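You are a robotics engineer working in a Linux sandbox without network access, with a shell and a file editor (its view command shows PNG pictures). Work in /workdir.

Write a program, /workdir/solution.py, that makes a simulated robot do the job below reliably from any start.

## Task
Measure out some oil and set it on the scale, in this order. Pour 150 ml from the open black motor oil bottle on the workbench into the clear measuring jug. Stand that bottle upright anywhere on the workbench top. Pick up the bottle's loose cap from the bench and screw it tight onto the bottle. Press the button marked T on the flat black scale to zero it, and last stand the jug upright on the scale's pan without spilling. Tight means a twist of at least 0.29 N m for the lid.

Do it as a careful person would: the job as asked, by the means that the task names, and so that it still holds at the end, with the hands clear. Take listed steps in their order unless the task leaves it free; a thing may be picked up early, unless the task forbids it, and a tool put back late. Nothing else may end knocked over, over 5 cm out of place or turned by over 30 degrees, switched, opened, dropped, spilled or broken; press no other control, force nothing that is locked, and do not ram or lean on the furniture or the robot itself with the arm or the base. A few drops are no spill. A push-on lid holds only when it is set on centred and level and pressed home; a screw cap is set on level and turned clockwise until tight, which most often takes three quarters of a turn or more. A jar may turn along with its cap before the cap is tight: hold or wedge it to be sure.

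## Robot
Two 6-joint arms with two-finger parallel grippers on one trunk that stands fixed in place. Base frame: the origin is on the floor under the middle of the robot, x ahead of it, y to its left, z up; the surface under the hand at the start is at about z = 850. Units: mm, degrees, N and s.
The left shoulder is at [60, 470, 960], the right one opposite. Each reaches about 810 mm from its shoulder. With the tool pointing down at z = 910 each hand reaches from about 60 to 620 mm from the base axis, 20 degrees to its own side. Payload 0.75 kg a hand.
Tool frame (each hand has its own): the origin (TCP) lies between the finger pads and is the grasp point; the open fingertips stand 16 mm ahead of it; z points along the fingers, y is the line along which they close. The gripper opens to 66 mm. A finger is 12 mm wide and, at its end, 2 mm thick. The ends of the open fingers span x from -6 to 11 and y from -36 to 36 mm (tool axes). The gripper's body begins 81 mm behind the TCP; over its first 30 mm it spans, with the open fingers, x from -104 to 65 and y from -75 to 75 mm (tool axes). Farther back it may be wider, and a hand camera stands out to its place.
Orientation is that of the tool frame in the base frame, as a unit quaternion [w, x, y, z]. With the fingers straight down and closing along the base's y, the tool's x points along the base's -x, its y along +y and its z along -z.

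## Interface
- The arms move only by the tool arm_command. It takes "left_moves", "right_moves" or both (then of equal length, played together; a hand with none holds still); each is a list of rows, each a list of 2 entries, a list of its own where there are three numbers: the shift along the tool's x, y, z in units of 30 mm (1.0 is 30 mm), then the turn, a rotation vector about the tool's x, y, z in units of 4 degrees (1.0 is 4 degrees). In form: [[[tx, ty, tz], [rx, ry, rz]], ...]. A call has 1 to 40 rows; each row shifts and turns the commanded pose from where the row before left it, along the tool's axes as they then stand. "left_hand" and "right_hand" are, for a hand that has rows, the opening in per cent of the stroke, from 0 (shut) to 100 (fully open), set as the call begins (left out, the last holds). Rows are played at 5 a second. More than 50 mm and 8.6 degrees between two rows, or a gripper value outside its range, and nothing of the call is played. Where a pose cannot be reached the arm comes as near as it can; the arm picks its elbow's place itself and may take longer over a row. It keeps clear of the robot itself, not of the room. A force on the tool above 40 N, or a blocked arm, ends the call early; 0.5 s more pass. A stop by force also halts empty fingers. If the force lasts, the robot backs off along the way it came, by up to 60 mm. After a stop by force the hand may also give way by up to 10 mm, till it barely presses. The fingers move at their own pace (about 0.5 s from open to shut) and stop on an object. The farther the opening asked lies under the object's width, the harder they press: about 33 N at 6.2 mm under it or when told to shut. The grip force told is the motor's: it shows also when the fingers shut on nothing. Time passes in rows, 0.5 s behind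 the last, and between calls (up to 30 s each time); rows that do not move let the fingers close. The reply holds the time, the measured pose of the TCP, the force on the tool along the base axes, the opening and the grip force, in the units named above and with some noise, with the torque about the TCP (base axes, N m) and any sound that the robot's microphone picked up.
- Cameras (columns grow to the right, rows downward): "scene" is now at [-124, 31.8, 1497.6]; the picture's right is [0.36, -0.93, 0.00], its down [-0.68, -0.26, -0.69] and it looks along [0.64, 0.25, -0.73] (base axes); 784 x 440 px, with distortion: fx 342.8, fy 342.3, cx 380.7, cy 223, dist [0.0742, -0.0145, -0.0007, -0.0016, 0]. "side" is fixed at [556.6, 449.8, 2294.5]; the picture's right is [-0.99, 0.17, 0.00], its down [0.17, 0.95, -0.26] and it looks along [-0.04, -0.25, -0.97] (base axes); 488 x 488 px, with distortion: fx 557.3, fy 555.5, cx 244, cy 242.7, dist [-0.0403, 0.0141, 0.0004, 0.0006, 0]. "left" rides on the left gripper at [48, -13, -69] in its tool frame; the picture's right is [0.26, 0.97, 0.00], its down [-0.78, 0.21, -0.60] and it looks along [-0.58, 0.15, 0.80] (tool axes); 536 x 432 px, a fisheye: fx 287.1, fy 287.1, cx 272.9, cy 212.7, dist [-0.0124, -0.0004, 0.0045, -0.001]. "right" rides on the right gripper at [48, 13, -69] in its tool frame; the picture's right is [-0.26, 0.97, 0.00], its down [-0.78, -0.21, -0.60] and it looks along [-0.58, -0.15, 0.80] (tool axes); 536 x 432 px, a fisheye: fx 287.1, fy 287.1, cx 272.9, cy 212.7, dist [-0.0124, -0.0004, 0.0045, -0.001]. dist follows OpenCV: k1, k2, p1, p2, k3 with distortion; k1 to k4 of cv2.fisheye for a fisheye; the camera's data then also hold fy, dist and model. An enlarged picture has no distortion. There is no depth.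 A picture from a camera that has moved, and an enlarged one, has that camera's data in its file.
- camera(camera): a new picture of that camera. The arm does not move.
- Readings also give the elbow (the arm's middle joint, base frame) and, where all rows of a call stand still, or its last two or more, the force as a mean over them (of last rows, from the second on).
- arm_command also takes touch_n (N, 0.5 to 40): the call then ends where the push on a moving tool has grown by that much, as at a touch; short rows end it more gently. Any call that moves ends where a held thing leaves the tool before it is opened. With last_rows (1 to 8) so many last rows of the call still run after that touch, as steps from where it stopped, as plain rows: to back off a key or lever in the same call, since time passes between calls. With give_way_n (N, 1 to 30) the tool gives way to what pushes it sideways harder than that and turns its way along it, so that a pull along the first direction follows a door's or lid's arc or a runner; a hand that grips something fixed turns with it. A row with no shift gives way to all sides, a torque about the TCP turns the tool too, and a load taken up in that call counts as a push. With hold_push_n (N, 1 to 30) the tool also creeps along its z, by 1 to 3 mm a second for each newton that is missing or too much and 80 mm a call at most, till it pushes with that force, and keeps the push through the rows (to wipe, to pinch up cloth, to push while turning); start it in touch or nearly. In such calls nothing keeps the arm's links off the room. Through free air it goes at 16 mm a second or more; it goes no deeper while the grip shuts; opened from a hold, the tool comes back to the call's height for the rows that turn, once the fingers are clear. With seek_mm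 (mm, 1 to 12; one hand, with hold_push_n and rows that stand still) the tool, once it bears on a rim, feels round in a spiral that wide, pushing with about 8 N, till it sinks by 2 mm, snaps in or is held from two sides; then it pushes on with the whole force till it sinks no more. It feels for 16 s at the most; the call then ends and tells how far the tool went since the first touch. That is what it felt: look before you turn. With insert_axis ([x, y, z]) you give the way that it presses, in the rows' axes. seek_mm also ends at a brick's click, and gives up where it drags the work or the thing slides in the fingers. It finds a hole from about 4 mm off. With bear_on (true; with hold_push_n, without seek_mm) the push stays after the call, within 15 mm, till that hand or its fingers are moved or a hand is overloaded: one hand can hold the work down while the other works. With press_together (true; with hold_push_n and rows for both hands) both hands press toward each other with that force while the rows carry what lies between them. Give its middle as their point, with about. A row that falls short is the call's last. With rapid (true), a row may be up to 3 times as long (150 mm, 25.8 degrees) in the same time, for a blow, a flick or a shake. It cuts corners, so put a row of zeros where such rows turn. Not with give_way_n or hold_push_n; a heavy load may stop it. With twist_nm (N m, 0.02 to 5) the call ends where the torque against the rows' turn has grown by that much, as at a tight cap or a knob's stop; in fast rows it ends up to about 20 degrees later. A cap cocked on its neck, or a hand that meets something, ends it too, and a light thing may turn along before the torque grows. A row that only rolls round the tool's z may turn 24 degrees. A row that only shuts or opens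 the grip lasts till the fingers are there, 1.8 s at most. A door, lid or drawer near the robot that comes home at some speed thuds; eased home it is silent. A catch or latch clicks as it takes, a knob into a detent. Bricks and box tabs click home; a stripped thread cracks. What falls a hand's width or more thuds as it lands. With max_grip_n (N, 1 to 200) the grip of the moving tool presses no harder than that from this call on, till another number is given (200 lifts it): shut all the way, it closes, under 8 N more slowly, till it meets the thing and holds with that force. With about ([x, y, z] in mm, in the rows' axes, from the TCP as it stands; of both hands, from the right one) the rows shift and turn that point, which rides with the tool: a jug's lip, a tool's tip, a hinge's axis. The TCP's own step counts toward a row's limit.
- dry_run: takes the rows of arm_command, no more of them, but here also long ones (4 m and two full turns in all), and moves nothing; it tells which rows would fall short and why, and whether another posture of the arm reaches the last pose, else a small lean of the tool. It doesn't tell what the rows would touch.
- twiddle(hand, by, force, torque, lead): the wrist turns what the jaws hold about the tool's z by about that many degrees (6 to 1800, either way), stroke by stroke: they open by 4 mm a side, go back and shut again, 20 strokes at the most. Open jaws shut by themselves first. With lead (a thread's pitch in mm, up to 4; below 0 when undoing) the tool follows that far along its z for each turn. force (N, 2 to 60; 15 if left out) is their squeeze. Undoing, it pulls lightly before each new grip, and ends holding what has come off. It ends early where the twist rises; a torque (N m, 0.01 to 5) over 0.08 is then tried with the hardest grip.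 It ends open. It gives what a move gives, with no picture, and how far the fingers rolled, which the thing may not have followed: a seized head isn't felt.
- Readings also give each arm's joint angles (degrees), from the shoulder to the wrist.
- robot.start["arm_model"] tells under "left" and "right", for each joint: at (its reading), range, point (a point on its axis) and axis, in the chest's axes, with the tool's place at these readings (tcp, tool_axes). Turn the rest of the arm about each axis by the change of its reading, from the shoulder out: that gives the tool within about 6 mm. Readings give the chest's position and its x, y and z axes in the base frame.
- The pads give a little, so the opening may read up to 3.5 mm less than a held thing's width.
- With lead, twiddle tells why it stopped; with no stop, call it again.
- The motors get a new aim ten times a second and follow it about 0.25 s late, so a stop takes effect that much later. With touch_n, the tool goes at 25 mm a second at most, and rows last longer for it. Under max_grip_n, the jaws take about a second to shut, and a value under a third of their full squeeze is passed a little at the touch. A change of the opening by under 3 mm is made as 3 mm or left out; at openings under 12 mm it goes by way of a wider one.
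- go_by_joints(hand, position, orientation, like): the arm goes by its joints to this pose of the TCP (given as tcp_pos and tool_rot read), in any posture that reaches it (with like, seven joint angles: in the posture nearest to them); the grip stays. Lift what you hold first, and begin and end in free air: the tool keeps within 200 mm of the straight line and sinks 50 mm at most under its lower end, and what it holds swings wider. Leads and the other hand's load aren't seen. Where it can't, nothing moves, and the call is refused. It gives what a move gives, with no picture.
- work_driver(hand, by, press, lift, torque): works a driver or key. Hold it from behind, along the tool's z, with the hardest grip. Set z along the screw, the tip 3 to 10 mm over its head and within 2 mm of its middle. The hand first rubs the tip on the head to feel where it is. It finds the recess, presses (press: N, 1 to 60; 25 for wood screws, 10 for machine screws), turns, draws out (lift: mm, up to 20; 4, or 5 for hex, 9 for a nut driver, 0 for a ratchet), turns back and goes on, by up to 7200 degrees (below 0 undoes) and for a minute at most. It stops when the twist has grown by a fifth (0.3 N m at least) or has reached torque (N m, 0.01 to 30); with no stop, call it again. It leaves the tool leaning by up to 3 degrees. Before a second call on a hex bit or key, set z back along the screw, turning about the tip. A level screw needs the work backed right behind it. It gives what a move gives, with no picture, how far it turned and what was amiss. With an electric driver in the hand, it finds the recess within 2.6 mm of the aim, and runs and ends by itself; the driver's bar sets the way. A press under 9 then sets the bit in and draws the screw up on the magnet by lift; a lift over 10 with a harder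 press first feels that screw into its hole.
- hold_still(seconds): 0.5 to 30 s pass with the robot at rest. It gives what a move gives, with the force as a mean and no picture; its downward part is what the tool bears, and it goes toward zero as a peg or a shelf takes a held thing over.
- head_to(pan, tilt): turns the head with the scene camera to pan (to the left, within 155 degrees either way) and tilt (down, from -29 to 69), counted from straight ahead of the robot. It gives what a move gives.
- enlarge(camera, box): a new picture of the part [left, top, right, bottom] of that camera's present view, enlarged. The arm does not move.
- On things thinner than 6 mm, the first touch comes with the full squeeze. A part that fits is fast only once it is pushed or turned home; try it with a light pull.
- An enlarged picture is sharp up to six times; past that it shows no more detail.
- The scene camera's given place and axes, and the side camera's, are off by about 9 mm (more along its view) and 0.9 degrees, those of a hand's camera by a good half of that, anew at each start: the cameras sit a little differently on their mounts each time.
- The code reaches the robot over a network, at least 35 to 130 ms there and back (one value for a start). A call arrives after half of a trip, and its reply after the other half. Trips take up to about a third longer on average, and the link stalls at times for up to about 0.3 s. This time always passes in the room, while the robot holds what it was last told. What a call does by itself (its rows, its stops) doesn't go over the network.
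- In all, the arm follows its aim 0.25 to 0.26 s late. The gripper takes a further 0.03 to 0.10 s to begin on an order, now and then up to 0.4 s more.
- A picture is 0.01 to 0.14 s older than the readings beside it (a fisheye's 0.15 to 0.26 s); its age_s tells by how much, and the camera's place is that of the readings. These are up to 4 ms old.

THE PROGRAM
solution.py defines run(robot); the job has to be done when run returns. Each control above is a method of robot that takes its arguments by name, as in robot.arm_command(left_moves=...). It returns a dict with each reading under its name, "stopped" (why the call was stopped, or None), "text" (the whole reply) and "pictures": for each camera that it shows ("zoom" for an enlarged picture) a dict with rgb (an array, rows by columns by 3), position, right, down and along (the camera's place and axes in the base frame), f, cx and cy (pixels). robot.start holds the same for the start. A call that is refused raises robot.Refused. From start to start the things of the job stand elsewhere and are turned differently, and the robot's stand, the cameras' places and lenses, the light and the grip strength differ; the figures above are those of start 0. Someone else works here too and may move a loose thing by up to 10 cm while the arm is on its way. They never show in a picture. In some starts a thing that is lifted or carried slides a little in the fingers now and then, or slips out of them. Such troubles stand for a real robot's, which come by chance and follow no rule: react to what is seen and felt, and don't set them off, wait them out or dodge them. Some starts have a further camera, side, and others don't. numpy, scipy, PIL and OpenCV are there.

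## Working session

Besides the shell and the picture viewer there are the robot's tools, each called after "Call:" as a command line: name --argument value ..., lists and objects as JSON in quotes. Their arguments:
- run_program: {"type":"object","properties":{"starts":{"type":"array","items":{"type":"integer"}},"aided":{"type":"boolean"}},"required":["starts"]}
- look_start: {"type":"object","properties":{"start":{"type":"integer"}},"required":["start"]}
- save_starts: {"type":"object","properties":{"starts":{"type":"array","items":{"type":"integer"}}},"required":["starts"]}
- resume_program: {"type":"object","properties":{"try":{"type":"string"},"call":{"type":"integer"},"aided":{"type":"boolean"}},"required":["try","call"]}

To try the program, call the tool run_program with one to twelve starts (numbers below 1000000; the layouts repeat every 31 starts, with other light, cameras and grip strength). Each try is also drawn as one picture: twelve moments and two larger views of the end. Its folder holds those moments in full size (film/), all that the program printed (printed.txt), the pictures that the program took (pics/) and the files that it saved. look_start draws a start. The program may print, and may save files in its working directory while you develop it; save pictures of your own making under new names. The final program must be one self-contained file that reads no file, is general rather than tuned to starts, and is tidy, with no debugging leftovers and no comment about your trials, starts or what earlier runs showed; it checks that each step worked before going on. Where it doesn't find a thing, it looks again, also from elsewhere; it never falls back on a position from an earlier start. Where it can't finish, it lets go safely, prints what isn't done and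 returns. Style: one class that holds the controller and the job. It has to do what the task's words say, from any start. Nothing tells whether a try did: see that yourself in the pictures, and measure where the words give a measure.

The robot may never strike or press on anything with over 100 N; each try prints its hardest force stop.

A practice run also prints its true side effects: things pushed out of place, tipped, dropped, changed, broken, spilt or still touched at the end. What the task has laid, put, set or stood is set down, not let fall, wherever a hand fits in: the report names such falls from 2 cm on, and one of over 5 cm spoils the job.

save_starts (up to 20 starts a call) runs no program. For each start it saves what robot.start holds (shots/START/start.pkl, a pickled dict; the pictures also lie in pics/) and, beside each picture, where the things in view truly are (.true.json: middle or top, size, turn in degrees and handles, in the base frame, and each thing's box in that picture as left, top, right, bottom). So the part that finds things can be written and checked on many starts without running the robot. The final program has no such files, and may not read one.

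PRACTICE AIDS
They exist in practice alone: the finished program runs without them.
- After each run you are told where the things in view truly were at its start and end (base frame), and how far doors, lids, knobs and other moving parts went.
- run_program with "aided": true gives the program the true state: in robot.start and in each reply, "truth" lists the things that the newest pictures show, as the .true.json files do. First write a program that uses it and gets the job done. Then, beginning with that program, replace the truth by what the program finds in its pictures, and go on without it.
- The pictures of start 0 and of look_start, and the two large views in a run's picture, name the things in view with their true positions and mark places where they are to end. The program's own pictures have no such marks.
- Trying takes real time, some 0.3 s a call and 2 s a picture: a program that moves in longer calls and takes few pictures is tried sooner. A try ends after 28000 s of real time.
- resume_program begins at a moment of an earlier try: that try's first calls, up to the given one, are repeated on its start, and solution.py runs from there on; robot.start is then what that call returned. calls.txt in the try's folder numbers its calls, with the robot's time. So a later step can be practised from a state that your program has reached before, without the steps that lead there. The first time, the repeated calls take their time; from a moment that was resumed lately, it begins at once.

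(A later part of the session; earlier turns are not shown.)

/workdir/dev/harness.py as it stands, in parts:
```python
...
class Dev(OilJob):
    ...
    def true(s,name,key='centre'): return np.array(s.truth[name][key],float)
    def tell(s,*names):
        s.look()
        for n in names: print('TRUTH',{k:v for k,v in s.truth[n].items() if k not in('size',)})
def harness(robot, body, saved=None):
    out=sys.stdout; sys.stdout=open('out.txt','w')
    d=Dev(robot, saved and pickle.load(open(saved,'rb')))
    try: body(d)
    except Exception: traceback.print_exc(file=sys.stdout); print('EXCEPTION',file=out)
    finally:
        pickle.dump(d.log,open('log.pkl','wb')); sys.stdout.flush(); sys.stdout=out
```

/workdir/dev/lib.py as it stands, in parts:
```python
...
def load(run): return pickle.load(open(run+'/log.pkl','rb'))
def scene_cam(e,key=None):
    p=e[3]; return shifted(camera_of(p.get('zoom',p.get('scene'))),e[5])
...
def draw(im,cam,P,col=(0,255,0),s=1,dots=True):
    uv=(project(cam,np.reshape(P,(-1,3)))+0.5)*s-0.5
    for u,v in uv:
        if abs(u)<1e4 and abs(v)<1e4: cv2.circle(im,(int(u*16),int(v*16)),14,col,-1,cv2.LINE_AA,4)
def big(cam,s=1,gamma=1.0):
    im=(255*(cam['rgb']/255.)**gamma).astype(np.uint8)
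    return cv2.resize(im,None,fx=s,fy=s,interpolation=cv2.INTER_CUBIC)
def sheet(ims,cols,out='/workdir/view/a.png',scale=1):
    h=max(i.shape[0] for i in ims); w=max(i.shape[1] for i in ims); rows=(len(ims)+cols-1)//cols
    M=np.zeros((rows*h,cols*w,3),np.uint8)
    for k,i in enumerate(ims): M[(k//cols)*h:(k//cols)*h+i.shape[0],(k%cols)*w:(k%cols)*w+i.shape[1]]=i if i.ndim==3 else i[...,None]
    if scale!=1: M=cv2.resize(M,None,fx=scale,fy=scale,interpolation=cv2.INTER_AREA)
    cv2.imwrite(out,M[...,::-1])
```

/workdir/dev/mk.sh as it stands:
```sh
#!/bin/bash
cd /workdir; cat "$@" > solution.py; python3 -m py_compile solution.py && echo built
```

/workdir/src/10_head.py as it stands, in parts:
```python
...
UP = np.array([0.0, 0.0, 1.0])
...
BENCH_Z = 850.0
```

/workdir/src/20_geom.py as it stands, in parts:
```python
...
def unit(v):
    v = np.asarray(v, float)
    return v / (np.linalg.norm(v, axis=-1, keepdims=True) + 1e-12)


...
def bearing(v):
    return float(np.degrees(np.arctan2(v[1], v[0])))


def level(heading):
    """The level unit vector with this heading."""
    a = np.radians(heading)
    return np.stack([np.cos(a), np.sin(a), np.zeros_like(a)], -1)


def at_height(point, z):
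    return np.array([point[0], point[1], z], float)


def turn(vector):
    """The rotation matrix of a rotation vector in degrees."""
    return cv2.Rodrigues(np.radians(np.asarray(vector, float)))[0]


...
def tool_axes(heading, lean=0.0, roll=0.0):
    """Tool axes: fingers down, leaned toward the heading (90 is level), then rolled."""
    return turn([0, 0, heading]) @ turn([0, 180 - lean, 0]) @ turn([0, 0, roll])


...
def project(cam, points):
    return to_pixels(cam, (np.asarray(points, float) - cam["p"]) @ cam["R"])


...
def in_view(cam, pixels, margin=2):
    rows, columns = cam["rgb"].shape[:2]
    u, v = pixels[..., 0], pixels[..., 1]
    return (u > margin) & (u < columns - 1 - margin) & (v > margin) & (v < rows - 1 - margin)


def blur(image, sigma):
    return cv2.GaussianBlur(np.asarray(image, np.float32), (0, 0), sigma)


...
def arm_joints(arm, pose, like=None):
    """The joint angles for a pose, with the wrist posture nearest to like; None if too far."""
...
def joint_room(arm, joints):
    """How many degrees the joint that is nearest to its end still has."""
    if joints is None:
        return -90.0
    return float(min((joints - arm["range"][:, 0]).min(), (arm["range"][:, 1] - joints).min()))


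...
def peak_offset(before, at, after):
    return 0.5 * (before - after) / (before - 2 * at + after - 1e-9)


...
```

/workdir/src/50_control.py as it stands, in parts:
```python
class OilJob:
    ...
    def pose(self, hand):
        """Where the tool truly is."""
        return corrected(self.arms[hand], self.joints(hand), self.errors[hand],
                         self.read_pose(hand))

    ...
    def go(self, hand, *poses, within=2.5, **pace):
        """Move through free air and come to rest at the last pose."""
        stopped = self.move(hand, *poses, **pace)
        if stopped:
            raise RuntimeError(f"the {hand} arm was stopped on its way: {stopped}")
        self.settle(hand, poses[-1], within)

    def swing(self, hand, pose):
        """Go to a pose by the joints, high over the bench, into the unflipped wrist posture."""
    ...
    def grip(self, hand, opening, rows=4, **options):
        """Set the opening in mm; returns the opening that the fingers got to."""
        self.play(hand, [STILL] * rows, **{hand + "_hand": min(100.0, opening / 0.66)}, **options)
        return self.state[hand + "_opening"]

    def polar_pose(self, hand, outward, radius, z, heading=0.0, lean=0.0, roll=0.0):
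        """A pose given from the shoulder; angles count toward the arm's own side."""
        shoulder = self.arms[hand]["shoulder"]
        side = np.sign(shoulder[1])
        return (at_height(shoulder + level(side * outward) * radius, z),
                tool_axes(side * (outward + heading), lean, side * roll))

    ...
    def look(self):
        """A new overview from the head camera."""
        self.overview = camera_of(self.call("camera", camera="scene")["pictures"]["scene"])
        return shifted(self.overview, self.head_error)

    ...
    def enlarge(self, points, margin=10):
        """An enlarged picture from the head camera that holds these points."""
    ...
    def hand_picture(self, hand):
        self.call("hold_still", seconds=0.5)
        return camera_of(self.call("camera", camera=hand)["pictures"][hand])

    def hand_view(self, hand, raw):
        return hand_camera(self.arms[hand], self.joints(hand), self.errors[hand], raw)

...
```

View /workdir/view/a.png

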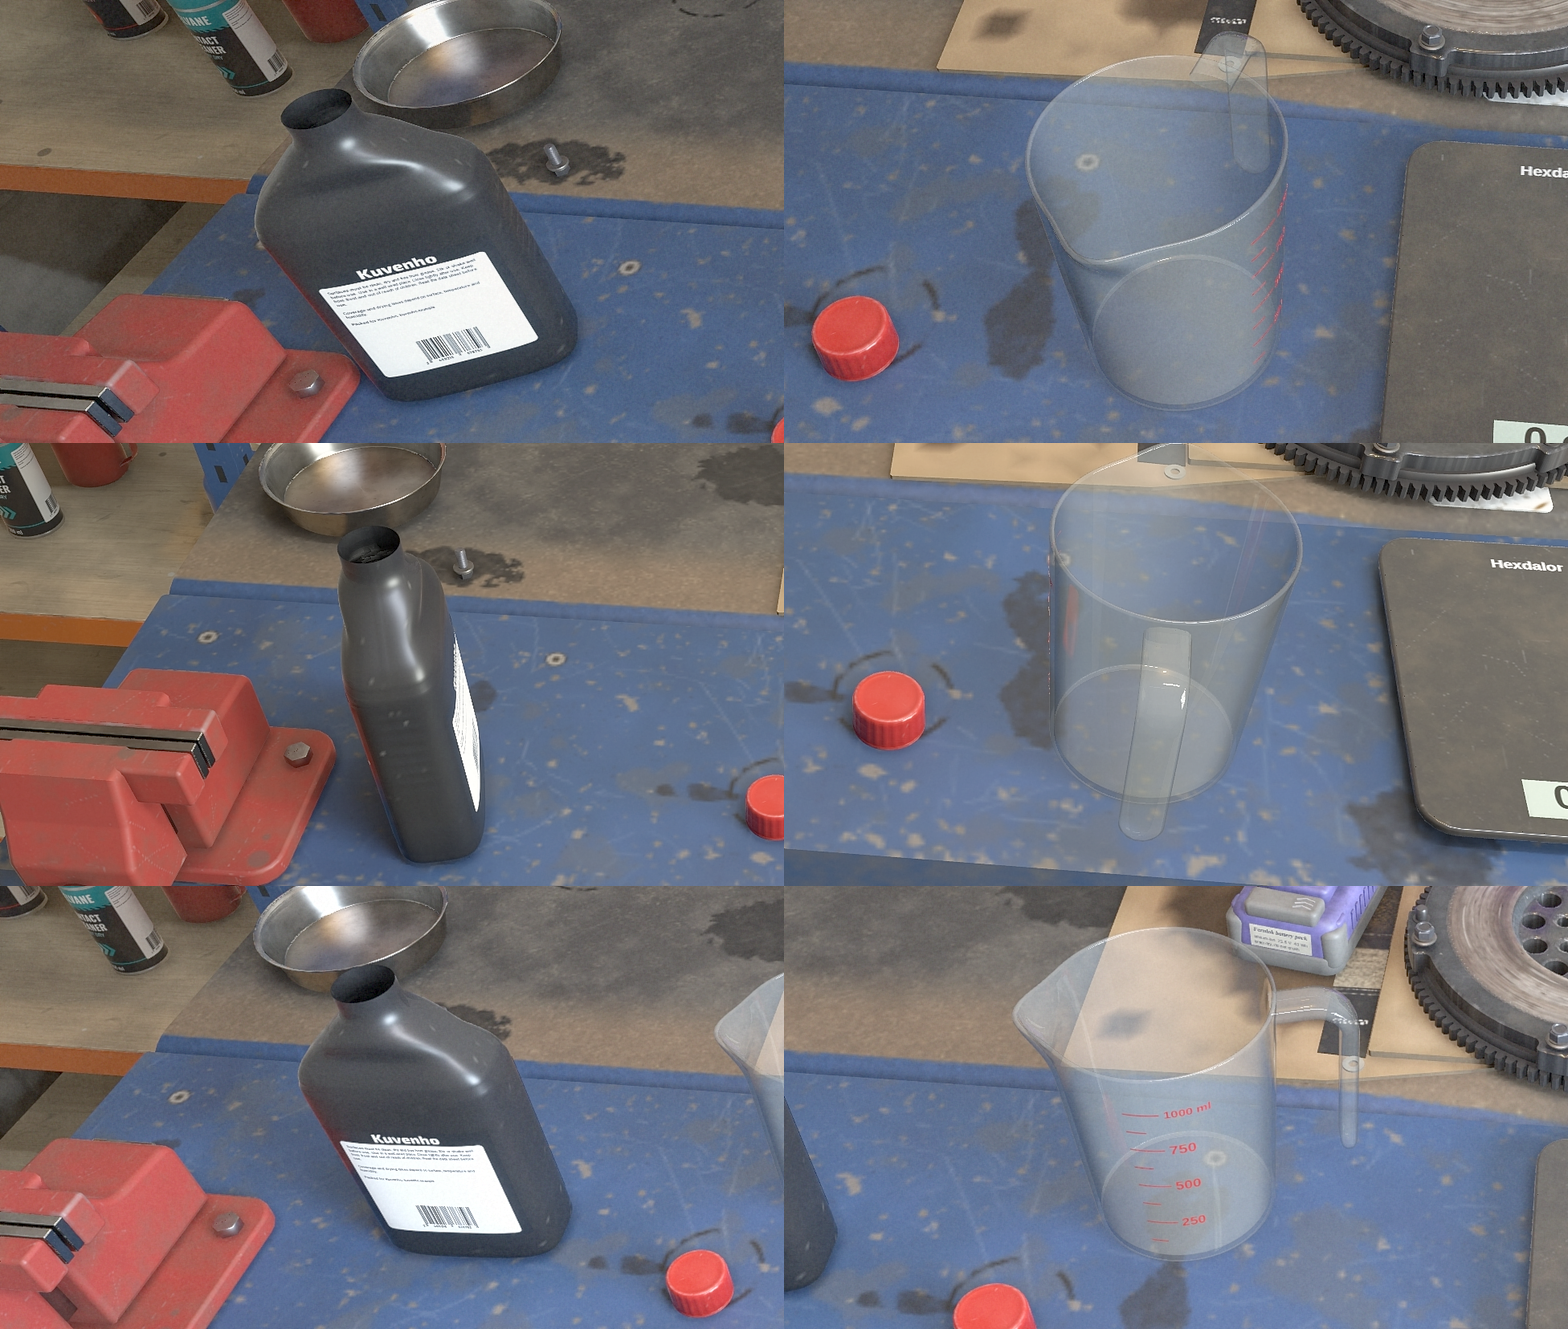

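```bash
cd /workdir && cat > src/30_fit.py <<'E'


# ---------------------------------------------------------------- fitting outlines

def mesh_edges(grid):
    """Convex edges of a mesh of rings: middles, vectors and the normals of the two faces."""
    after = np.roll(grid, -1, 1)
    normals = unit(np.cross(after[:-1] - grid[1:], after[1:] - grid[:-1]))
    centres = (grid[:-1] + grid[1:] + after[:-1] + after[1:]) / 4
    kinds = [(grid[:-1], grid[1:], np.roll(normals, 1, 1), normals,
              centres - np.roll(centres, 1, 1)),
             (grid[1:-1], after[1:-1], normals[:-1], normals[1:], centres[1:] - centres[:-1])]
    edges = [np.stack([(a + b) / 2, b - a, n, m], -2)[((m - n) * step).sum(-1) > 1e-6]
             for a, b, n, m, step in kinds]
    return np.concatenate(edges)


def finer(table, step):
    """A table of rows that begin with a radius and a height, filled in to this spacing."""
    table = np.array(table, float)
    parts = [np.linspace(a, b, int(np.hypot(*(b - a)[:2]) / step) + 1, endpoint=False)
             for a, b in zip(table[:-1], table[1:])]
    return np.concatenate(parts + [table[-1:]])


def lathe(profile, count=72, step=3.0):
    """The rings of a round thing with this profile of radii and heights, from the bottom up."""
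    profile = finer(profile, step)
    around = level(np.arange(count) * 360.0 / count)
    return profile[:, :1, None] * around + profile[:, 1:, None] * UP


def outline(edges, eye):
    """Points, outward normals and lengths of the line where a mesh turns away from the eye."""
    sight = unit(eye - edges[:, 0])
    a, b = (edges[:, 2] * sight).sum(1), (edges[:, 3] * sight).sum(1)
    on = a * b < 0
    edges, sight = edges[on], sight[on]
    normals = unit(np.abs(b[on, None]) * edges[:, 2] + np.abs(a[on, None]) * edges[:, 3])
    lengths = np.abs((np.cross(normals, sight) * edges[:, 1]).sum(1))
    keep = lengths > 0.2
    return edges[keep, 0], normals[keep], lengths[keep]


def placed(pose, points):
    return pose[0] + points @ pose[1].T


def local(pose, points):
    return (points - pose[0]) @ pose[1]


def nudged(pose, change):
    """The pose after a shift and a turn along its own axes."""
    return pose[0] + pose[1] @ change[:3], pose[1] @ turn(change[3:])


def standing(place, yaw=0.0, z=BENCH_Z):
    return at_height(place, z), turn([0, 0, yaw])


def sample(image, uv):
    uv = np.asarray(uv, np.float32)
    flat = uv.reshape(-1, uv.shape[-2], 2)
    values = cv2.remap(image, flat[..., 0], flat[..., 1], cv2.INTER_LINEAR,
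                       borderMode=cv2.BORDER_REPLICATE)
    return values.reshape(uv.shape[:-1] + image.shape[2:])


def seen_outline(cam, edges, pose):
    """The outline within a picture: own points, pixels, normals, pixels a mm and lengths."""
    points, normals, lengths = outline(edges, local(pose, cam["p"]))
    uv = project(cam, placed(pose, points))
    along = np.cross(normals, unit(points - local(pose, cam["p"])))
    tangents = project(cam, placed(pose, points + 0.1 * along)) - uv
    outward = project(cam, placed(pose, points + 0.1 * normals)) - uv
    across = unit(tangents[:, ::-1] * [1, -1])
    scale = (across * outward).sum(1) * 10
    inside = in_view(cam, uv, 4)
    return [v[inside] for v in (points, uv, across * np.sign(scale)[:, None], np.abs(scale),
                                lengths)]


def find_edges(image, uv, across, reach, strength):
    """How many pixels outward the best edge lies from each point, and how strong it is."""
    steps = np.linspace(-1, 1, 2 * int(np.max(reach, initial=2)) + 9)
    offsets = steps * (np.reshape(reach, (-1, 1)) + 1.5)
    spots = uv[:, None] + offsets[..., None] * across[:, None]
    sideways = across[:, None, ::-1] * [1, -1]
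    rise = sum(sample(image, spots + side + across[:, None])
               - sample(image, spots + side - across[:, None])
               for side in (-1.5 * sideways, 0, 1.5 * sideways)) / 3
    power = strength(rise)
    peaks = (power[:, 1:-1] >= power[:, :-2]) & (power[:, 1:-1] > power[:, 2:])
    rated = power[:, 1:-1] * peaks * np.exp(-1.2 * steps[1:-1] ** 2)
    rows, best = np.arange(len(uv)), rated.argmax(1) + 1
    fine = peak_offset(power[rows, best - 1], power[rows, best], power[rows, best + 1])
    shift = offsets[rows, best] + np.clip(fine, -1, 1) * (offsets[:, 1] - offsets[:, 0])
    return shift, power[rows, best] * (rated.max(1, initial=0) > 0)


def fit_outline(cams, thing, pose, spread, reaches=(8, 4, 2, 1.2)):
    """Fit a thing's pose to its edges in pictures; also gives the share of outline that fits."""
    images = [thing["image"](cam["rgb"]) for cam in cams]
    spread, change, share = np.array(spread, float), np.zeros(6), 0.0
    free = np.flatnonzero(spread > 0)
    for reach in reaches:
        now, slopes, misses, weights = nudged(pose, change), [], [], []
        for cam, image in zip(cams, images):
            points, uv, across, scale, lengths = seen_outline(cam, thing["edges"], now)
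            if len(uv) < 8:
                continue
            shift, power = find_edges(image, uv, across, reach * scale, thing["strength"])
            moves = [project(cam, placed(nudged(pose, change + 0.1 * step), points)) - uv
                     for step in np.eye(6)[free]]
            slopes.append(10 * (np.array(moves) * across).sum(-1).T / scale[:, None])
            misses.append(shift / scale)
            weights.append(np.c_[lengths, np.clip(power, 0, 1)])
        if not slopes:
            return pose, 0.0
        slopes, misses, (lengths, trust) = (np.concatenate(slopes), np.concatenate(misses),
                                            np.concatenate(weights).T)
        step = np.zeros(len(free))
        for width in reach * np.array([1.0, 0.6, 0.4, 0.3, 0.25, 0.25]):
            w = lengths * trust / (1 + ((misses - slopes @ step) / width) ** 2) ** 2 / 2
            step = np.linalg.solve((slopes.T * w) @ slopes + np.diag(spread[free] ** -2),
                                   (slopes.T * w) @ misses - change[free] / spread[free] ** 2)
        change[free] += step
        share = np.average(trust * (np.abs(misses - slopes @ step) < 0.7), weights=lengths)
    return nudged(pose, change), float(share)
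E
cat > src/40_things.py <<'E'


# ---------------------------------------------------------------- the things

def redness(rgb):
    rgb = blur(rgb, 0.8)
    return (rgb[..., 0] - rgb[..., 1:].max(-1)) / (rgb.max(-1) + 25)


CAP_RADIUS, CAP_HEIGHT = 20.0, 22.0
CAP = {"edges": mesh_edges(lathe([(0.1, 0), (CAP_RADIUS, 0), (CAP_RADIUS, CAP_HEIGHT - 1.5),
                                  (CAP_RADIUS - 1.5, CAP_HEIGHT), (0.1, CAP_HEIGHT)], 48)),
       "image": redness, "strength": lambda rise: -rise / 0.12}
E
cat >> dev/lib.py <<'E'
def show(im,cam,thing,pose,s=1,col=(0,255,0)):
    pts=seen_outline(cam,thing['edges'],pose)[0]; draw(im,cam,placed(pose,pts),col,s)
def crop(im,uv,h):
    u,v=int(uv[0]),int(uv[1]); P=cv2.copyMakeBorder(im,h,h,h,h,cv2.BORDER_CONSTANT)
    u=min(max(u,0),im.shape[1]); v=min(max(v,0),im.shape[0]); return P[v:v+2*h,u:u+2*h]
E
cat > dev/v2.py <<'E'
exec(open('/workdir/dev/lib.py').read())
ims=[]
for r in ['runs/008_start1','runs/008_start19','runs/008_start4']:
    L=load(r)
    for e in L:
        if e[1]=='cap':
            cam=scene_cam(e); C=np.array(e[4]['lid']['centre']); print(e[4]['lid'])
            t=time.time(); pose,sh=fit_outline([cam],CAP,standing(C),[20,20,0,0,0,0],(10,5,3,1.5,1.2)); print(pose[0]-C,sh,time.time()-t,e[5])
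            im=big(cam,4); show(im,cam,CAP,pose,4); ims.append(crop(im,project(cam,pose[0]+UP*11)*4,260))
sheet(ims,3)
E
python3 dev/v2.py
```

```text
{'name': 'lid', 'centre': [300.0, 320.0, 861.0], 'size': [40.0, 40.0, 22.0], 'yaw': -90.0, 'tilt': 0, 'foot_top_z': [850.0, 872.0]}
[ -3.8    5.27 -11.  ] 0.9865306490849544 0.05052351951599121 [-7.47  3.29  7.89  0.2  -0.75 -0.11]
{'name': 'lid', 'centre': [450.0, 70.0, 861.0], 'size': [40.0, 40.0, 22.0], 'yaw': -90.0, 'tilt': 0, 'foot_top_z': [850.0, 872.0]}
[  0.5   4.4 -11. ] 0.9716535943217951 0.04912757873535156 [ 4.28 -2.16  2.97  0.17  0.59  0.04]
{'name': 'lid', 'centre': [350.0, 270.0, 861.0], 'size': [40.0, 40.0, 22.0], 'yaw': -90.0, 'tilt': 0, 'foot_top_z': [850.0, 872.0]}
[  7.    -1.56 -11.  ] 0.9588152641994112 0.04548192024230957 [ 7.89  0.45 -3.67  0.36 -0.03 -0.36]
```

View /workdir/view/a.png

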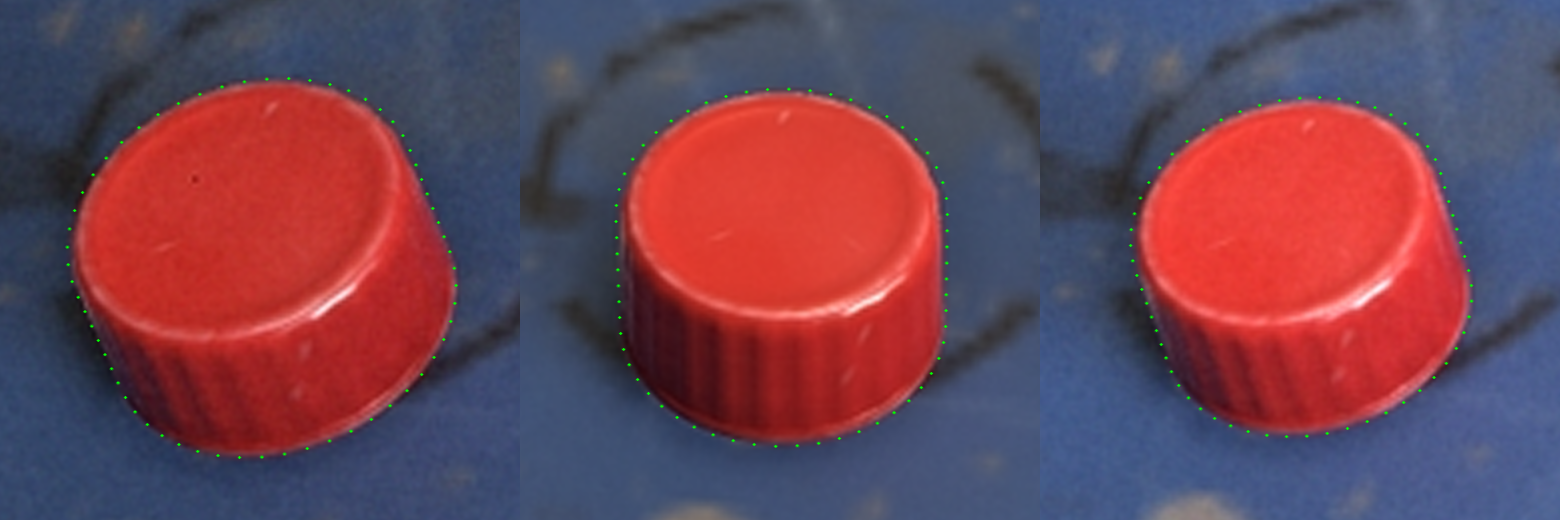

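```bash
cd /workdir && python3 - <<'E'
import re
s=open('src/40_things.py').read()
s=s.replace('''CAP_RADIUS, CAP_HEIGHT = 20.0, 22.0
CAP = {"edges": mesh_edges(lathe([(0.1, 0), (CAP_RADIUS, 0), (CAP_RADIUS, CAP_HEIGHT - 1.5),
                                  (CAP_RADIUS - 1.5, CAP_HEIGHT), (0.1, CAP_HEIGHT)], 48)),''','''CAP_HEIGHT = 22.0
CAP = {"edges": mesh_edges(lathe([(0.1, 0), (19.8, 0), (19.8, 1.5), (19.4, 2), (19.3, 20.3),
                                  (18, CAP_HEIGHT), (0.1, CAP_HEIGHT)], 48)),''')
open('src/40_things.py','w').write(s)
E
cat > dev/e5.py <<'E'
def body(d):
    d.look(); C=d.true('lid')
    d.tag='cap0'; cam=d.enlarge([C],2)
    pose,sh=fit_outline([cam],CAP,standing(C),[20,20,0,0,0,0],(10,5,3,1.5,1.2)); c=pose[0]; print('cap',c,sh,C)
    h='left'; hd=bearing(c-d.arms[h]['shoulder']); A=tool_axes(hd)
    d.swing(h,(at_height(c,1130),A))
    for z in(1000,930,880,867):
        d.go(h,(at_height(c,z),A),within=1.0); d.tag='over%d'%z; raw=d.hand_picture(h); hv=d.hand_view(h,raw)
        p2,sh=fit_outline([hv],CAP,pose,[20,20,0,0,0,0],(10,5,3,1.5,1.2)); print('HAND SEES',p2[0]-c,sh)
    d.grip(h,0); d.tell('lid')
    d.go(h,(at_height(c,900),A)); d.tell('lid'); d.go(h,(at_height(c,1130),A))
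    rng=np.random.default_rng(1); n=0
    while n<26:
        p=d.polar_pose(h,rng.uniform(-65,0),rng.uniform(280,520),rng.uniform(1130,1250),rng.uniform(-50,50),rng.choice([0,0,30,60,90]),rng.uniform(-150,150))
        if p[1][2,2]>-0.7: p=(p[0]+UP*60,p[1])
        q=arm_joints(d.arms[h],p)
        if joint_room(d.arms[h],q)<8 or abs(q[4])<20 or p[0][0]>520: continue
        try: d.swing(h,p)
        except Exception as e: print('refused',e); continue
        n+=1; d.tag='held'; d.hand_picture(h); d.look(); d.enlarge([d.pose(h)[0]],2); print('TRUE',d.truth['lid'],local(d.pose(h),d.true('lid')))
def run(robot):
    import os
    harness(robot, body, '/workdir/runs/008_start%s/cal.pkl'%os.getcwd().split('start')[-1].split('/')[0].split('_')[0])
E
dev/mk.sh src/*.py dev/harness.py dev/e5.py; head -c 600 runs/008_start1/out.txt; cat runs/008_start1/calls.txt | sed -n 64,68p | cut -c1-200
```

```text
built
/workdir/runs/008_start1 True
#2 t=3.4 go_by_joints l n=0  p=[ 275.7  620.7 1196.5] q=[-35.  -11.9  76.2   0.1 116.7  -0.3] F=[8.3, 2.5, 11.6] M=[-0.13, 0.35, 0.02] o=66.0 g=0.0
#3 t=4.8 go_by_joints r n=0  p=[ 273.2 -617.7 1196.1] q=[-34.8 -13.   77.3   0.  116.2   0.2] F=[-6.7, 6.1, -11.8] M=[-0.21, -0.22, -0.08] o=66.0 g=0.0
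#11 t=8.7 go_by_joints l n=0  p=[ 345.6  271.3 1135. ] q=[ 34.9   0.4  75.   -0.1 105.8   0.2] F=[-11.4, 9.6, -9.9] M=[0.11, 0.38, -0.02] o=66.0 g=0.1
#14 t=13.1 go_by_joints l n=0  p=[ 362.8  258.4 1135.2] q=[ 35.    4.6  69.8  -0.1 106.5 -84.7] F=[-13.6, 9.8, -12.9] M64 95.5 s hold_still
65 95.6 s camera
66 98.5 s go_by_joints
67 106.3 s camera
68 106.3 s enlarge
```

Call:
resume_program --try "008_start1" --call 66 --aided true

```text
start 1: the program ran to its end; ended at 218 s after 168 calls; force stops 0; side effects: oil/cap is still touched; picture: runs/009_start1/film.png
truly, at the start (base frame, mm): motor oil bottle middle [354.0, 557.0, 961.0], turned 116.0 degrees; measuring jug middle [341.0, 149.0, 922.0], turned -15.0 degrees; workbench top top [730.0, -170.0, 850.0], turned -90.0 degrees; parts scale tare button middle [264.0, -95.0, 869.0], slid to -0.0 (shut 0.0, open 2.0); parts scale pan top [368.0, -40.0, 868.0], turned -90.0 degrees; lid middle [300.0, 320.0, 861.0], turned -90.0 degrees; spare purple pack release button middle [553.0, -652.0, 892.0], slid to -0.0 (shut 0.0, open 3.0); battery terminal clamp middle [582.0, -408.0, 859.0], turned -98.0 degrees; terminal clamp bolt middle [581.0, -388.0, 861.0], turned to -0.0 degrees (shut 0.0, open 720.0); red box flap middle [577.0, -390.0, 851.0], turned -90.0 degrees; round cream release button middle [624.0, -386.0, 900.0], slid to -0.0 (shut 0.0, open 4.0); plastic tag middle [531.0, -269.0, 851.0], turned -90.0 degrees; spare purple pack middle [600.0, -645.0, 875.0], turned -82.0 degrees
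truly, at the end (base frame, mm): motor oil bottle middle [354.0, 557.0, 961.0], turned 116.0 degrees; measuring jug middle [341.0, 149.0, 922.0], turned -15.0 degrees; workbench top top [730.0, -170.0, 850.0], turned -90.0 degrees; parts scale tare button middle [264.0, -95.0, 869.0], slid to -0.0 (shut 0.0, open 2.0); parts scale pan top [368.0, -40.0, 868.0], turned -90.0 degrees; lid middle [286.0, 93.0, 1203.0], turned -8.0 degrees; parts scale middle [350.0, -40.0, 859.0], turned -90.0 degrees; cover bolt middle [520.0, 36.0, 884.0], turned -90.0 degrees; spare purple pack release button middle [553.0, -652.0, 892.0], slid to -0.0 (shut 0.0, open 3.0)
truly, parts that move: parts scale tare button slides from 0 (shut) to 2 (open) mm: -0 at the start, -0 to -0 on the way, -0 at the end; spare purple pack release button slides from 0 (shut) to 3 (open) mm: -0 at the start, -0 to -0 on the way, -0 at the end; terminal clamp bolt turns from 0 (shut) to 720 (open) degrees: -0 at the start, -0 to -0 on the way, -0 at the end; round cream release button slides from 0 (shut) to 4 (open) mm: -0 at the start, -0 to -0 on the way, -0 at the end; vice jaw slides from 0 (shut) to 80 (open) mm: 0 at the start, 0 to 0 on the way, 0 at the end; vice screw bar turns from 0 (shut) to 200 (open) degrees: 0 at the start, 0 to 0 on the way, 0 at the end; purple battery pack release button slides from 0 (shut) to 3 (open) mm: -0 at the start, -0 to -0 on the way, -0 at the end; black card end turns from 0 (shut) to 150 (open) degrees: 0 at the start, 0 to 0 on the way, 0 at the end
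```

```bash
cd /workdir && grep -v "go_by_joints\|hold_still" runs/009_start1/out.txt | cut -c1-230 | sed -e "s/'size': .40.0, 40.0, 22.0., //" | head -70
```

```text
cap [296.2 324.9 850. ] 0.5758405528711218 [300. 320. 861.]
#4 t=102.8 arm_command l n=6  p=[ 295.9  323.9 1003.3] q=[ 31.4 -15.  116.9   3.5  76.1   0.1] F=[7.9, -3.0, 5.4] M=[0.12, 0.37, -0.03] o=66.0 g=0.1
#5 t=103.5 arm_command l n=1  p=[ 295.9  324.3 1001.2] q=[ 31.4 -15.  117.3   3.4  75.5   0.3] F=[5.1, -4.2, 6.2] M=[0.25, 0.27, -0.02] o=66.0 g=0.0
#6 t=104.3 arm_command l n=1  p=[ 295.2  325.3 1000.3] q=[ 31.3 -15.  117.5   3.4  75.6   0.3] F=[-2.6, 0.9, 2.4] M=[-0.11, -0.14, 0.06] o=66.0 g=0.0
#7 t=105.0 arm_command l n=1  p=[294.9 325.5 998.6] q=[ 31.3 -14.7 117.5   3.4  75.8   0.3] F=[-7.8, 3.9, -5.0] M=[-0.24, -0.26, 0.06] o=66.0 g=0.1
#8 t=105.8 arm_command l n=1  p=[295.4 325.5 998.6] q=[ 31.2 -14.4 117.2   3.4  76.1   0.2] F=[-10.1, 3.9, -6.1] M=[-0.05, -0.23, 0.04] o=66.0 g=0.0
#9 t=106.5 arm_command l n=1  p=[296.6 325.3 999.4] q=[ 31.1 -14.4 117.    3.5  76.1   0. ] F=[-4.9, 2.3, -0.6] M=[0.26, 0.27, -0.01] o=66.0 g=0.1
HAND SEES [2.6 0.9 0. ] 0.39426717072057293
#12 t=108.8 arm_command l n=3  p=[299.4 323.  936. ] q=[ 31.2 -10.3 125.8   3.5  62.    0.6] F=[3.3, -1.0, 6.8] M=[0.09, 0.27, 0.03] o=66.0 g=0.0
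#13 t=109.7 arm_command l n=1  p=[295.7 324.5 929.2] q=[ 31.1  -9.9 127.    3.7  61.2  -0.2] F=[-0.4, -1.2, 4.0] M=[-0.01, -0.18, 0.01] o=66.0 g=0.1
#14 t=110.5 arm_command l n=1  p=[294.8 326.1 927.6] q=[ 31.2  -9.6 127.    3.5  61.6   0. ] F=[-7.6, 5.4, -1.8] M=[-0.24, -0.29, 0.03] o=66.0 g=0.0
#15 t=111.2 arm_command l n=1  p=[294.8 326.5 927.8] q=[ 31.2  -9.6 126.9   3.4  61.8   0.1] F=[-8.3, 6.0, -4.6] M=[-0.15, -0.37, 0.01] o=66.0 g=0.0
#16 t=112.0 arm_command l n=1  p=[295.3 325.6 928. ] q=[ 31.3  -9.6 126.9   3.4  61.6   0.7] F=[-5.5, 4.7, -5.0] M=[0.13, 0.36, 0.0] o=66.0 g=0.1
#17 t=112.7 arm_command l n=1  p=[295.6 324.5 928.3] q=[ 31.3  -9.6 126.8   3.6  61.5   0.2] F=[-4.0, 1.3, -6.1] M=[0.22, 0.11, -0.04] o=66.0 g=0.1
HAND SEES [ 2.  -1.1  0. ] 0.35742527500278387
#20 t=115.0 arm_command l n=3  p=[301.6 320.6 889.4] q=[ 31.2  -5.2 130.7   3.7  51.3  -0.5] F=[0.4, -2.4, 7.1] M=[0.22, 0.28, -0.03] o=66.0 g=0.1
#21 t=115.8 arm_command l n=1  p=[296.1 324.4 879.7] q=[ 31.2  -4.2 131.8   3.6  50.8   0.2] F=[1.6, -1.5, 7.0] M=[0.08, 0.36, 0.02] o=66.0 g=0.1
HAND SEES [ 1.9 -1.   0. ] 0.4072632613515646
#24 t=117.7 arm_command l n=1  p=[296.7 324.6 867.2] q=[ 31.2  -2.4 132.7   3.6  48.    0.1] F=[1.9, -2.7, 6.4] M=[0.15, 0.31, 0.02] o=66.0 g=0.1
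HAND SEES [ 2.2 -1.   0. ] 0.34718324886116647
#27 t=120.4 arm_command l n=4 {'left_hand': 0.0} p=[297.  324.7 866.1] q=[ 31.1  -2.2 132.8   3.4  47.8   0.2] F=[4.2, -2.1, 10.0] M=[0.0, 0.53, -0.03] o=38.0 g=32.8
TRUTH {'name': 'lid', 'centre': [300.0, 319.0, 861.0], 'yaw': -90.0, 'tilt': 1, 'foot_top_z': [850.0, 873.0]}
#29 t=121.4 arm_command l n=2  p=[290.7 328.6 889.1] q=[ 31.2  -5.3 131.    3.5  54.6   0.3] F=[-1.0, -0.4, -9.8] M=[-0.07, -0.35, 0.0] o=38.0 g=32.8
#30 t=122.3 arm_command l n=2  p=[296.3 325.6 900.1] q=[ 31.2  -6.7 129.9   3.3  55.3   0.5] F=[0.1, 1.4, -10.8] M=[-0.26, -0.3, 0.06] o=38.0 g=32.8
TRUTH {'name': 'lid', 'centre': [299.0, 320.0, 895.0], 'yaw': -90.0, 'tilt': 1, 'foot_top_z': [883.0, 906.0]}
#32 t=125.0 arm_command l n=10  p=[ 293.9  326.9 1134.7] q=[ 31.  -15.9  92.4   3.6 100.6   0. ] F=[-7.3, 5.5, -11.4] M=[-0.27, -0.23, -0.01] o=38.0 g=33.4
#33 t=125.8 arm_command l n=1  p=[ 295.7  325.2 1132.7] q=[ 31.2 -14.8  91.7   3.5 101.3   0.2] F=[-9.7, 6.0, -11.6] M=[-0.28, -0.24, -0.02] o=38.0 g=32.6
#34 t=126.5 arm_command l n=1  p=[ 295.9  325.3 1132.7] q=[ 31.3 -14.7  91.7   3.3 101.3   0.3] F=[-2.0, 3.7, 2.0] M=[0.08, 0.33, -0.09] o=38.0 g=33.1
#35 t=127.3 arm_command l n=1  p=[ 296.8  324.  1132.2] q=[ 31.4 -14.7  91.7   3.3 100.9   0.4] F=[1.6, 0.7, 7.8] M=[0.12, 0.37, -0.08] o=38.0 g=33.6
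TRUE {'name': 'lid', 'centre': [322.0, 256.0, 1147.0], 'yaw': -6.0, 'tilt': 28, 'foot_top_z': [1127.0, 1167.0]} [ 3.7 -3.9  8. ]
TRUE {'name': 'lid', 'centre': [356.0, 41.0, 1182.0], 'yaw': 173.0, 'tilt': 30, 'foot_top_z': [1162.0, 1202.0]} [-6.6  3.2  6.8]
TRUE {'name': 'lid', 'centre': [488.0, 350.0, 1286.0], 'yaw': -123.0, 'tilt': 59, 'foot_top_z': [1256.0, 1315.0]} [-7.5 -5.2 12.3]
TRUE {'name': 'lid', 'centre': [274.0, 83.0, 1221.0], 'yaw': -37.0, 'tilt': 29, 'foot_top_z': [1200.0, 1242.0]} [ 1.6 -4.5  8.2]
TRUE {'name': 'lid', 'centre': [251.0, 71.0, 1207.0], 'yaw': -24.0, 'tilt': 29, 'foot_top_z': [1187.0, 1227.0]} [ 1.8 -3.5  7.6]
TRUE {'name': 'lid', 'centre': [343.0, 118.0, 1271.0], 'yaw': -93.0, 'tilt': 88, 'foot_top_z': [1243.0, 1299.0]} [ 1.9 -5.8  7.6]
TRUE {'name': 'lid', 'centre': [338.0, 226.0, 1193.0], 'yaw': 17.0, 'tilt': 28, 'foot_top_z': [1173.0, 1213.0]} [ 5.1 -2.8  9.3]
TRUE {'name': 'lid', 'centre': [317.0, 181.0, 1137.0], 'yaw': -57.0, 'tilt': 1, 'foot_top_z': [1125.0, 1148.0]} [-1.  -7.   4.8]
TRUE {'name': 'lid', 'centre': [368.0, 186.0, 1202.0], 'yaw': 39.0, 'tilt': 58, 'foot_top_z': [1175.0, 1229.0]} [ 5.6 -0.6  7.1]
TRUE {'name': 'lid', 'centre': [262.0, 239.0, 1142.0], 'yaw': 31.0, 'tilt': 2, 'foot_top_z': [1130.0, 1154.0]} [ 5.2 -1.6  6.6]
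TRUE {'name': 'lid', 'centre': [358.0, 205.0, 1255.0], 'yaw': -132.0, 'tilt': 58, 'foot_top_z': [1230.0, 1279.0]} [-5.2 -4.1 11.7]
TRUE {'name': 'lid', 'centre': [518.0, 377.0, 1154.0], 'yaw': 46.0, 'tilt': 28, 'foot_top_z': [1132.0, 1176.0]} [ 8.8 -0.9  6.7]
TRUE {'name': 'lid', 'centre': [280.0, 185.0, 1151.0], 'yaw': -151.0, 'tilt': 2, 'foot_top_z': [1139.0, 1162.0]} [-7.   0.7  5.9]
TRUE {'name': 'lid', 'centre': [445.0, 322.0, 1122.0], 'yaw': 10.0, 'tilt': 28, 'foot_top_z': [1100.0, 1144.0]} [ 5.7 -5.   8.4]
TRUE {'name': 'lid', 'centre': [290.0, 119.0, 1273.0], 'yaw': -166.0, 'tilt': 88, 'foot_top_z': [1246.0, 1300.0]} [ 0.8 -1.5 12.4]
TRUE {'name': 'lid', 'centre': [351.0, 39.0, 1225.0], 'yaw': 138.0, 'tilt': 59, 'foot_top_z': [1198.0, 1253.0]} [-2.5  3.2 10.8]
refused it found no way there; nothing moved
refused it found no way there; nothing moved
TRUE {'name': 'lid', 'centre': [240.0, 96.0, 1228.0], 'yaw': -130.0, 'tilt': 28, 'foot_top_z': [1205.0, 1250.0]} [-5.4 -1.8  9.3]
refused it found no way there; nothing moved
TRUE {'name': 'lid', 'centre': [390.0, 102.0, 1251.0], 'yaw': -48.0, 'tilt': 58, 'foot_top_z': [1224.0, 1278.0]} [ 3.3 -5.   8.3]
TRUE {'name': 'lid', 'centre': [349.0, 382.0, 1235.0], 'yaw': -95.0, 'tilt': 58, 'foot_top_z': [1206.0, 1265.0]} [-2.7 -6.2 13.3]
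TRUE {'name': 'lid', 'centre': [245.0, 181.0, 1246.0], 'yaw': -157.0, 'tilt': 58, 'foot_top_z': [1223.0, 1269.0]} [-3.  -1.  12.6]
TRUE {'name': 'lid', 'centre': [516.0, 385.0, 1252.0], 'yaw': -154.0, 'tilt': 59, 'foot_top_z': [1222.0, 1281.0]} [-8.3  4.2 11.1]
TRUE {'name': 'lid', 'centre': [265.0, 232.0, 1232.0], 'yaw': -114.0, 'tilt': 28, 'foot_top_z': [1210.0, 1254.0]} [-5.5 -3.2 10.7]
TRUE {'name': 'lid', 'centre': [330.0, 335.0, 1202.0], 'yaw': -92.0, 'tilt': 58, 'foot_top_z': [1176.0, 1227.0]} [-2.7 -6.5 10.7]
TRUE {'name': 'lid', 'centre': [357.0, 46.0, 1196.0], 'yaw': -162.0, 'tilt': 58, 'foot_top_z': [1167.0, 1225.0]} [-4.9 -0.2 10.3]
TRUE {'name': 'lid', 'centre': [277.0, 232.0, 1119.0], 'yaw': -45.0, 'tilt': 2, 'foot_top_z': [1108.0, 1131.0]} [-0.3 -6.2  7.2]
TRUE {'name': 'lid', 'centre': [286.0, 93.0, 1203.0], 'yaw': -8.0, 'tilt': 58, 'foot_top_z': [1175.0, 1231.0]} [ 1.2 -1.  12. ]
```

Call:
resume_program --try "008_start4" --call 66 --aided true

```text
start 4: the program ran to its end; ended at 135 s after 37 calls; force stops 2, the hardest at 49 N; side effects: oil/cap on the floor; picture: runs/010_start4/film.png
truly, at the start (base frame, mm): motor oil bottle middle [389.0, 433.0, 961.0], turned 93.0 degrees; measuring jug middle [463.0, 177.0, 922.0], turned -76.0 degrees; parts scale tare button middle [314.0, -145.0, 869.0], slid to -0.0 (shut 0.0, open 2.0); parts scale pan top [418.0, -90.0, 868.0], turned -90.0 degrees; lid middle [350.0, 270.0, 861.0], turned -90.0 degrees; plastic tag middle [581.0, -319.0, 851.0], turned -90.0 degrees; terminal clamp bolt middle [631.0, -438.0, 861.0], turned to -0.0 degrees (shut 0.0, open 720.0); battery terminal clamp middle [632.0, -458.0, 859.0], turned -98.0 degrees; red box flap middle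 [627.0, -440.0, 851.0], turned -90.0 degrees
truly, at the end (base frame, mm): motor oil bottle middle [389.0, 433.0, 961.0], turned 93.0 degrees; measuring jug middle [463.0, 178.0, 922.0], turned -75.0 degrees; workbench top top [780.0, -220.0, 850.0], turned -90.0 degrees; parts scale tare button middle [314.0, -145.0, 869.0], slid to -0.0 (shut 0.0, open 2.0); parts scale pan top [418.0, -90.0, 868.0], turned -90.0 degrees; small washer middle [574.0, 110.0, 853.0], turned -90.0 degrees; black card end middle [615.0, 118.0, 853.0], turned to 0.0 degrees (shut 0.0, open 150.0); purple battery pack release button middle [673.0, 166.0, 895.0], slid to -0.0 (shut 0.0, open 3.0); cover bolt middle [570.0, -14.0, 884.0], turned -90.0 degrees; spare cover bolt middle [580.0, 540.0, 863.0], turned -90.0 degrees; cover bolt middle [659.0, 75.0, 884.0], turned -90.0 degrees; parts scale middle [400.0, -90.0, 859.0], turned -90.0 degrees; flattened wiper sleeve middle [680.0, 116.0, 853.0], turned -90.0 degrees; purple battery pack middle [719.0, 156.0, 878.0], turned -102.0 degrees; vice jaw middle [270.0, 660.0, 920.0], slid to 0.0 (shut 0.0, open 80.0); vice screw bar middle [195.0, 660.0, 896.0], turned to 0.0 degrees (shut 0.0, open 200.0)
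truly, parts that move: parts scale tare button slides from 0 (shut) to 2 (open) mm: -0 at the start, -0 to -0 on the way, -0 at the end; terminal clamp bolt turns from 0 (shut) to 720 (open) degrees: -0 at the start, -0 to -0 on the way, -0 at the end; vice jaw slides from 0 (shut) to 80 (open) mm: 0 at the start, 0 to 0 on the way, 0 at the end; vice screw bar turns from 0 (shut) to 200 (open) degrees: 0 at the start, 0 to 0 on the way, 0 at the end; black card end turns from 0 (shut) to 150 (open) degrees: 0 at the start, 0 to 0 on the way, 0 at the end; purple battery pack release button slides from 0 (shut) to 3 (open) mm: -0 at the start, -0 to -0 on the way, -0 at the end; black card end turns from 0 (shut) to 150 (open) degrees: 0 at the start, 0 to 0 on the way, 0 at the end; black card end turns from 0 (shut) to 150 (open) degrees: 0 at the start, 0 to 0 on the way, 0 at the end
EXCEPTION
```

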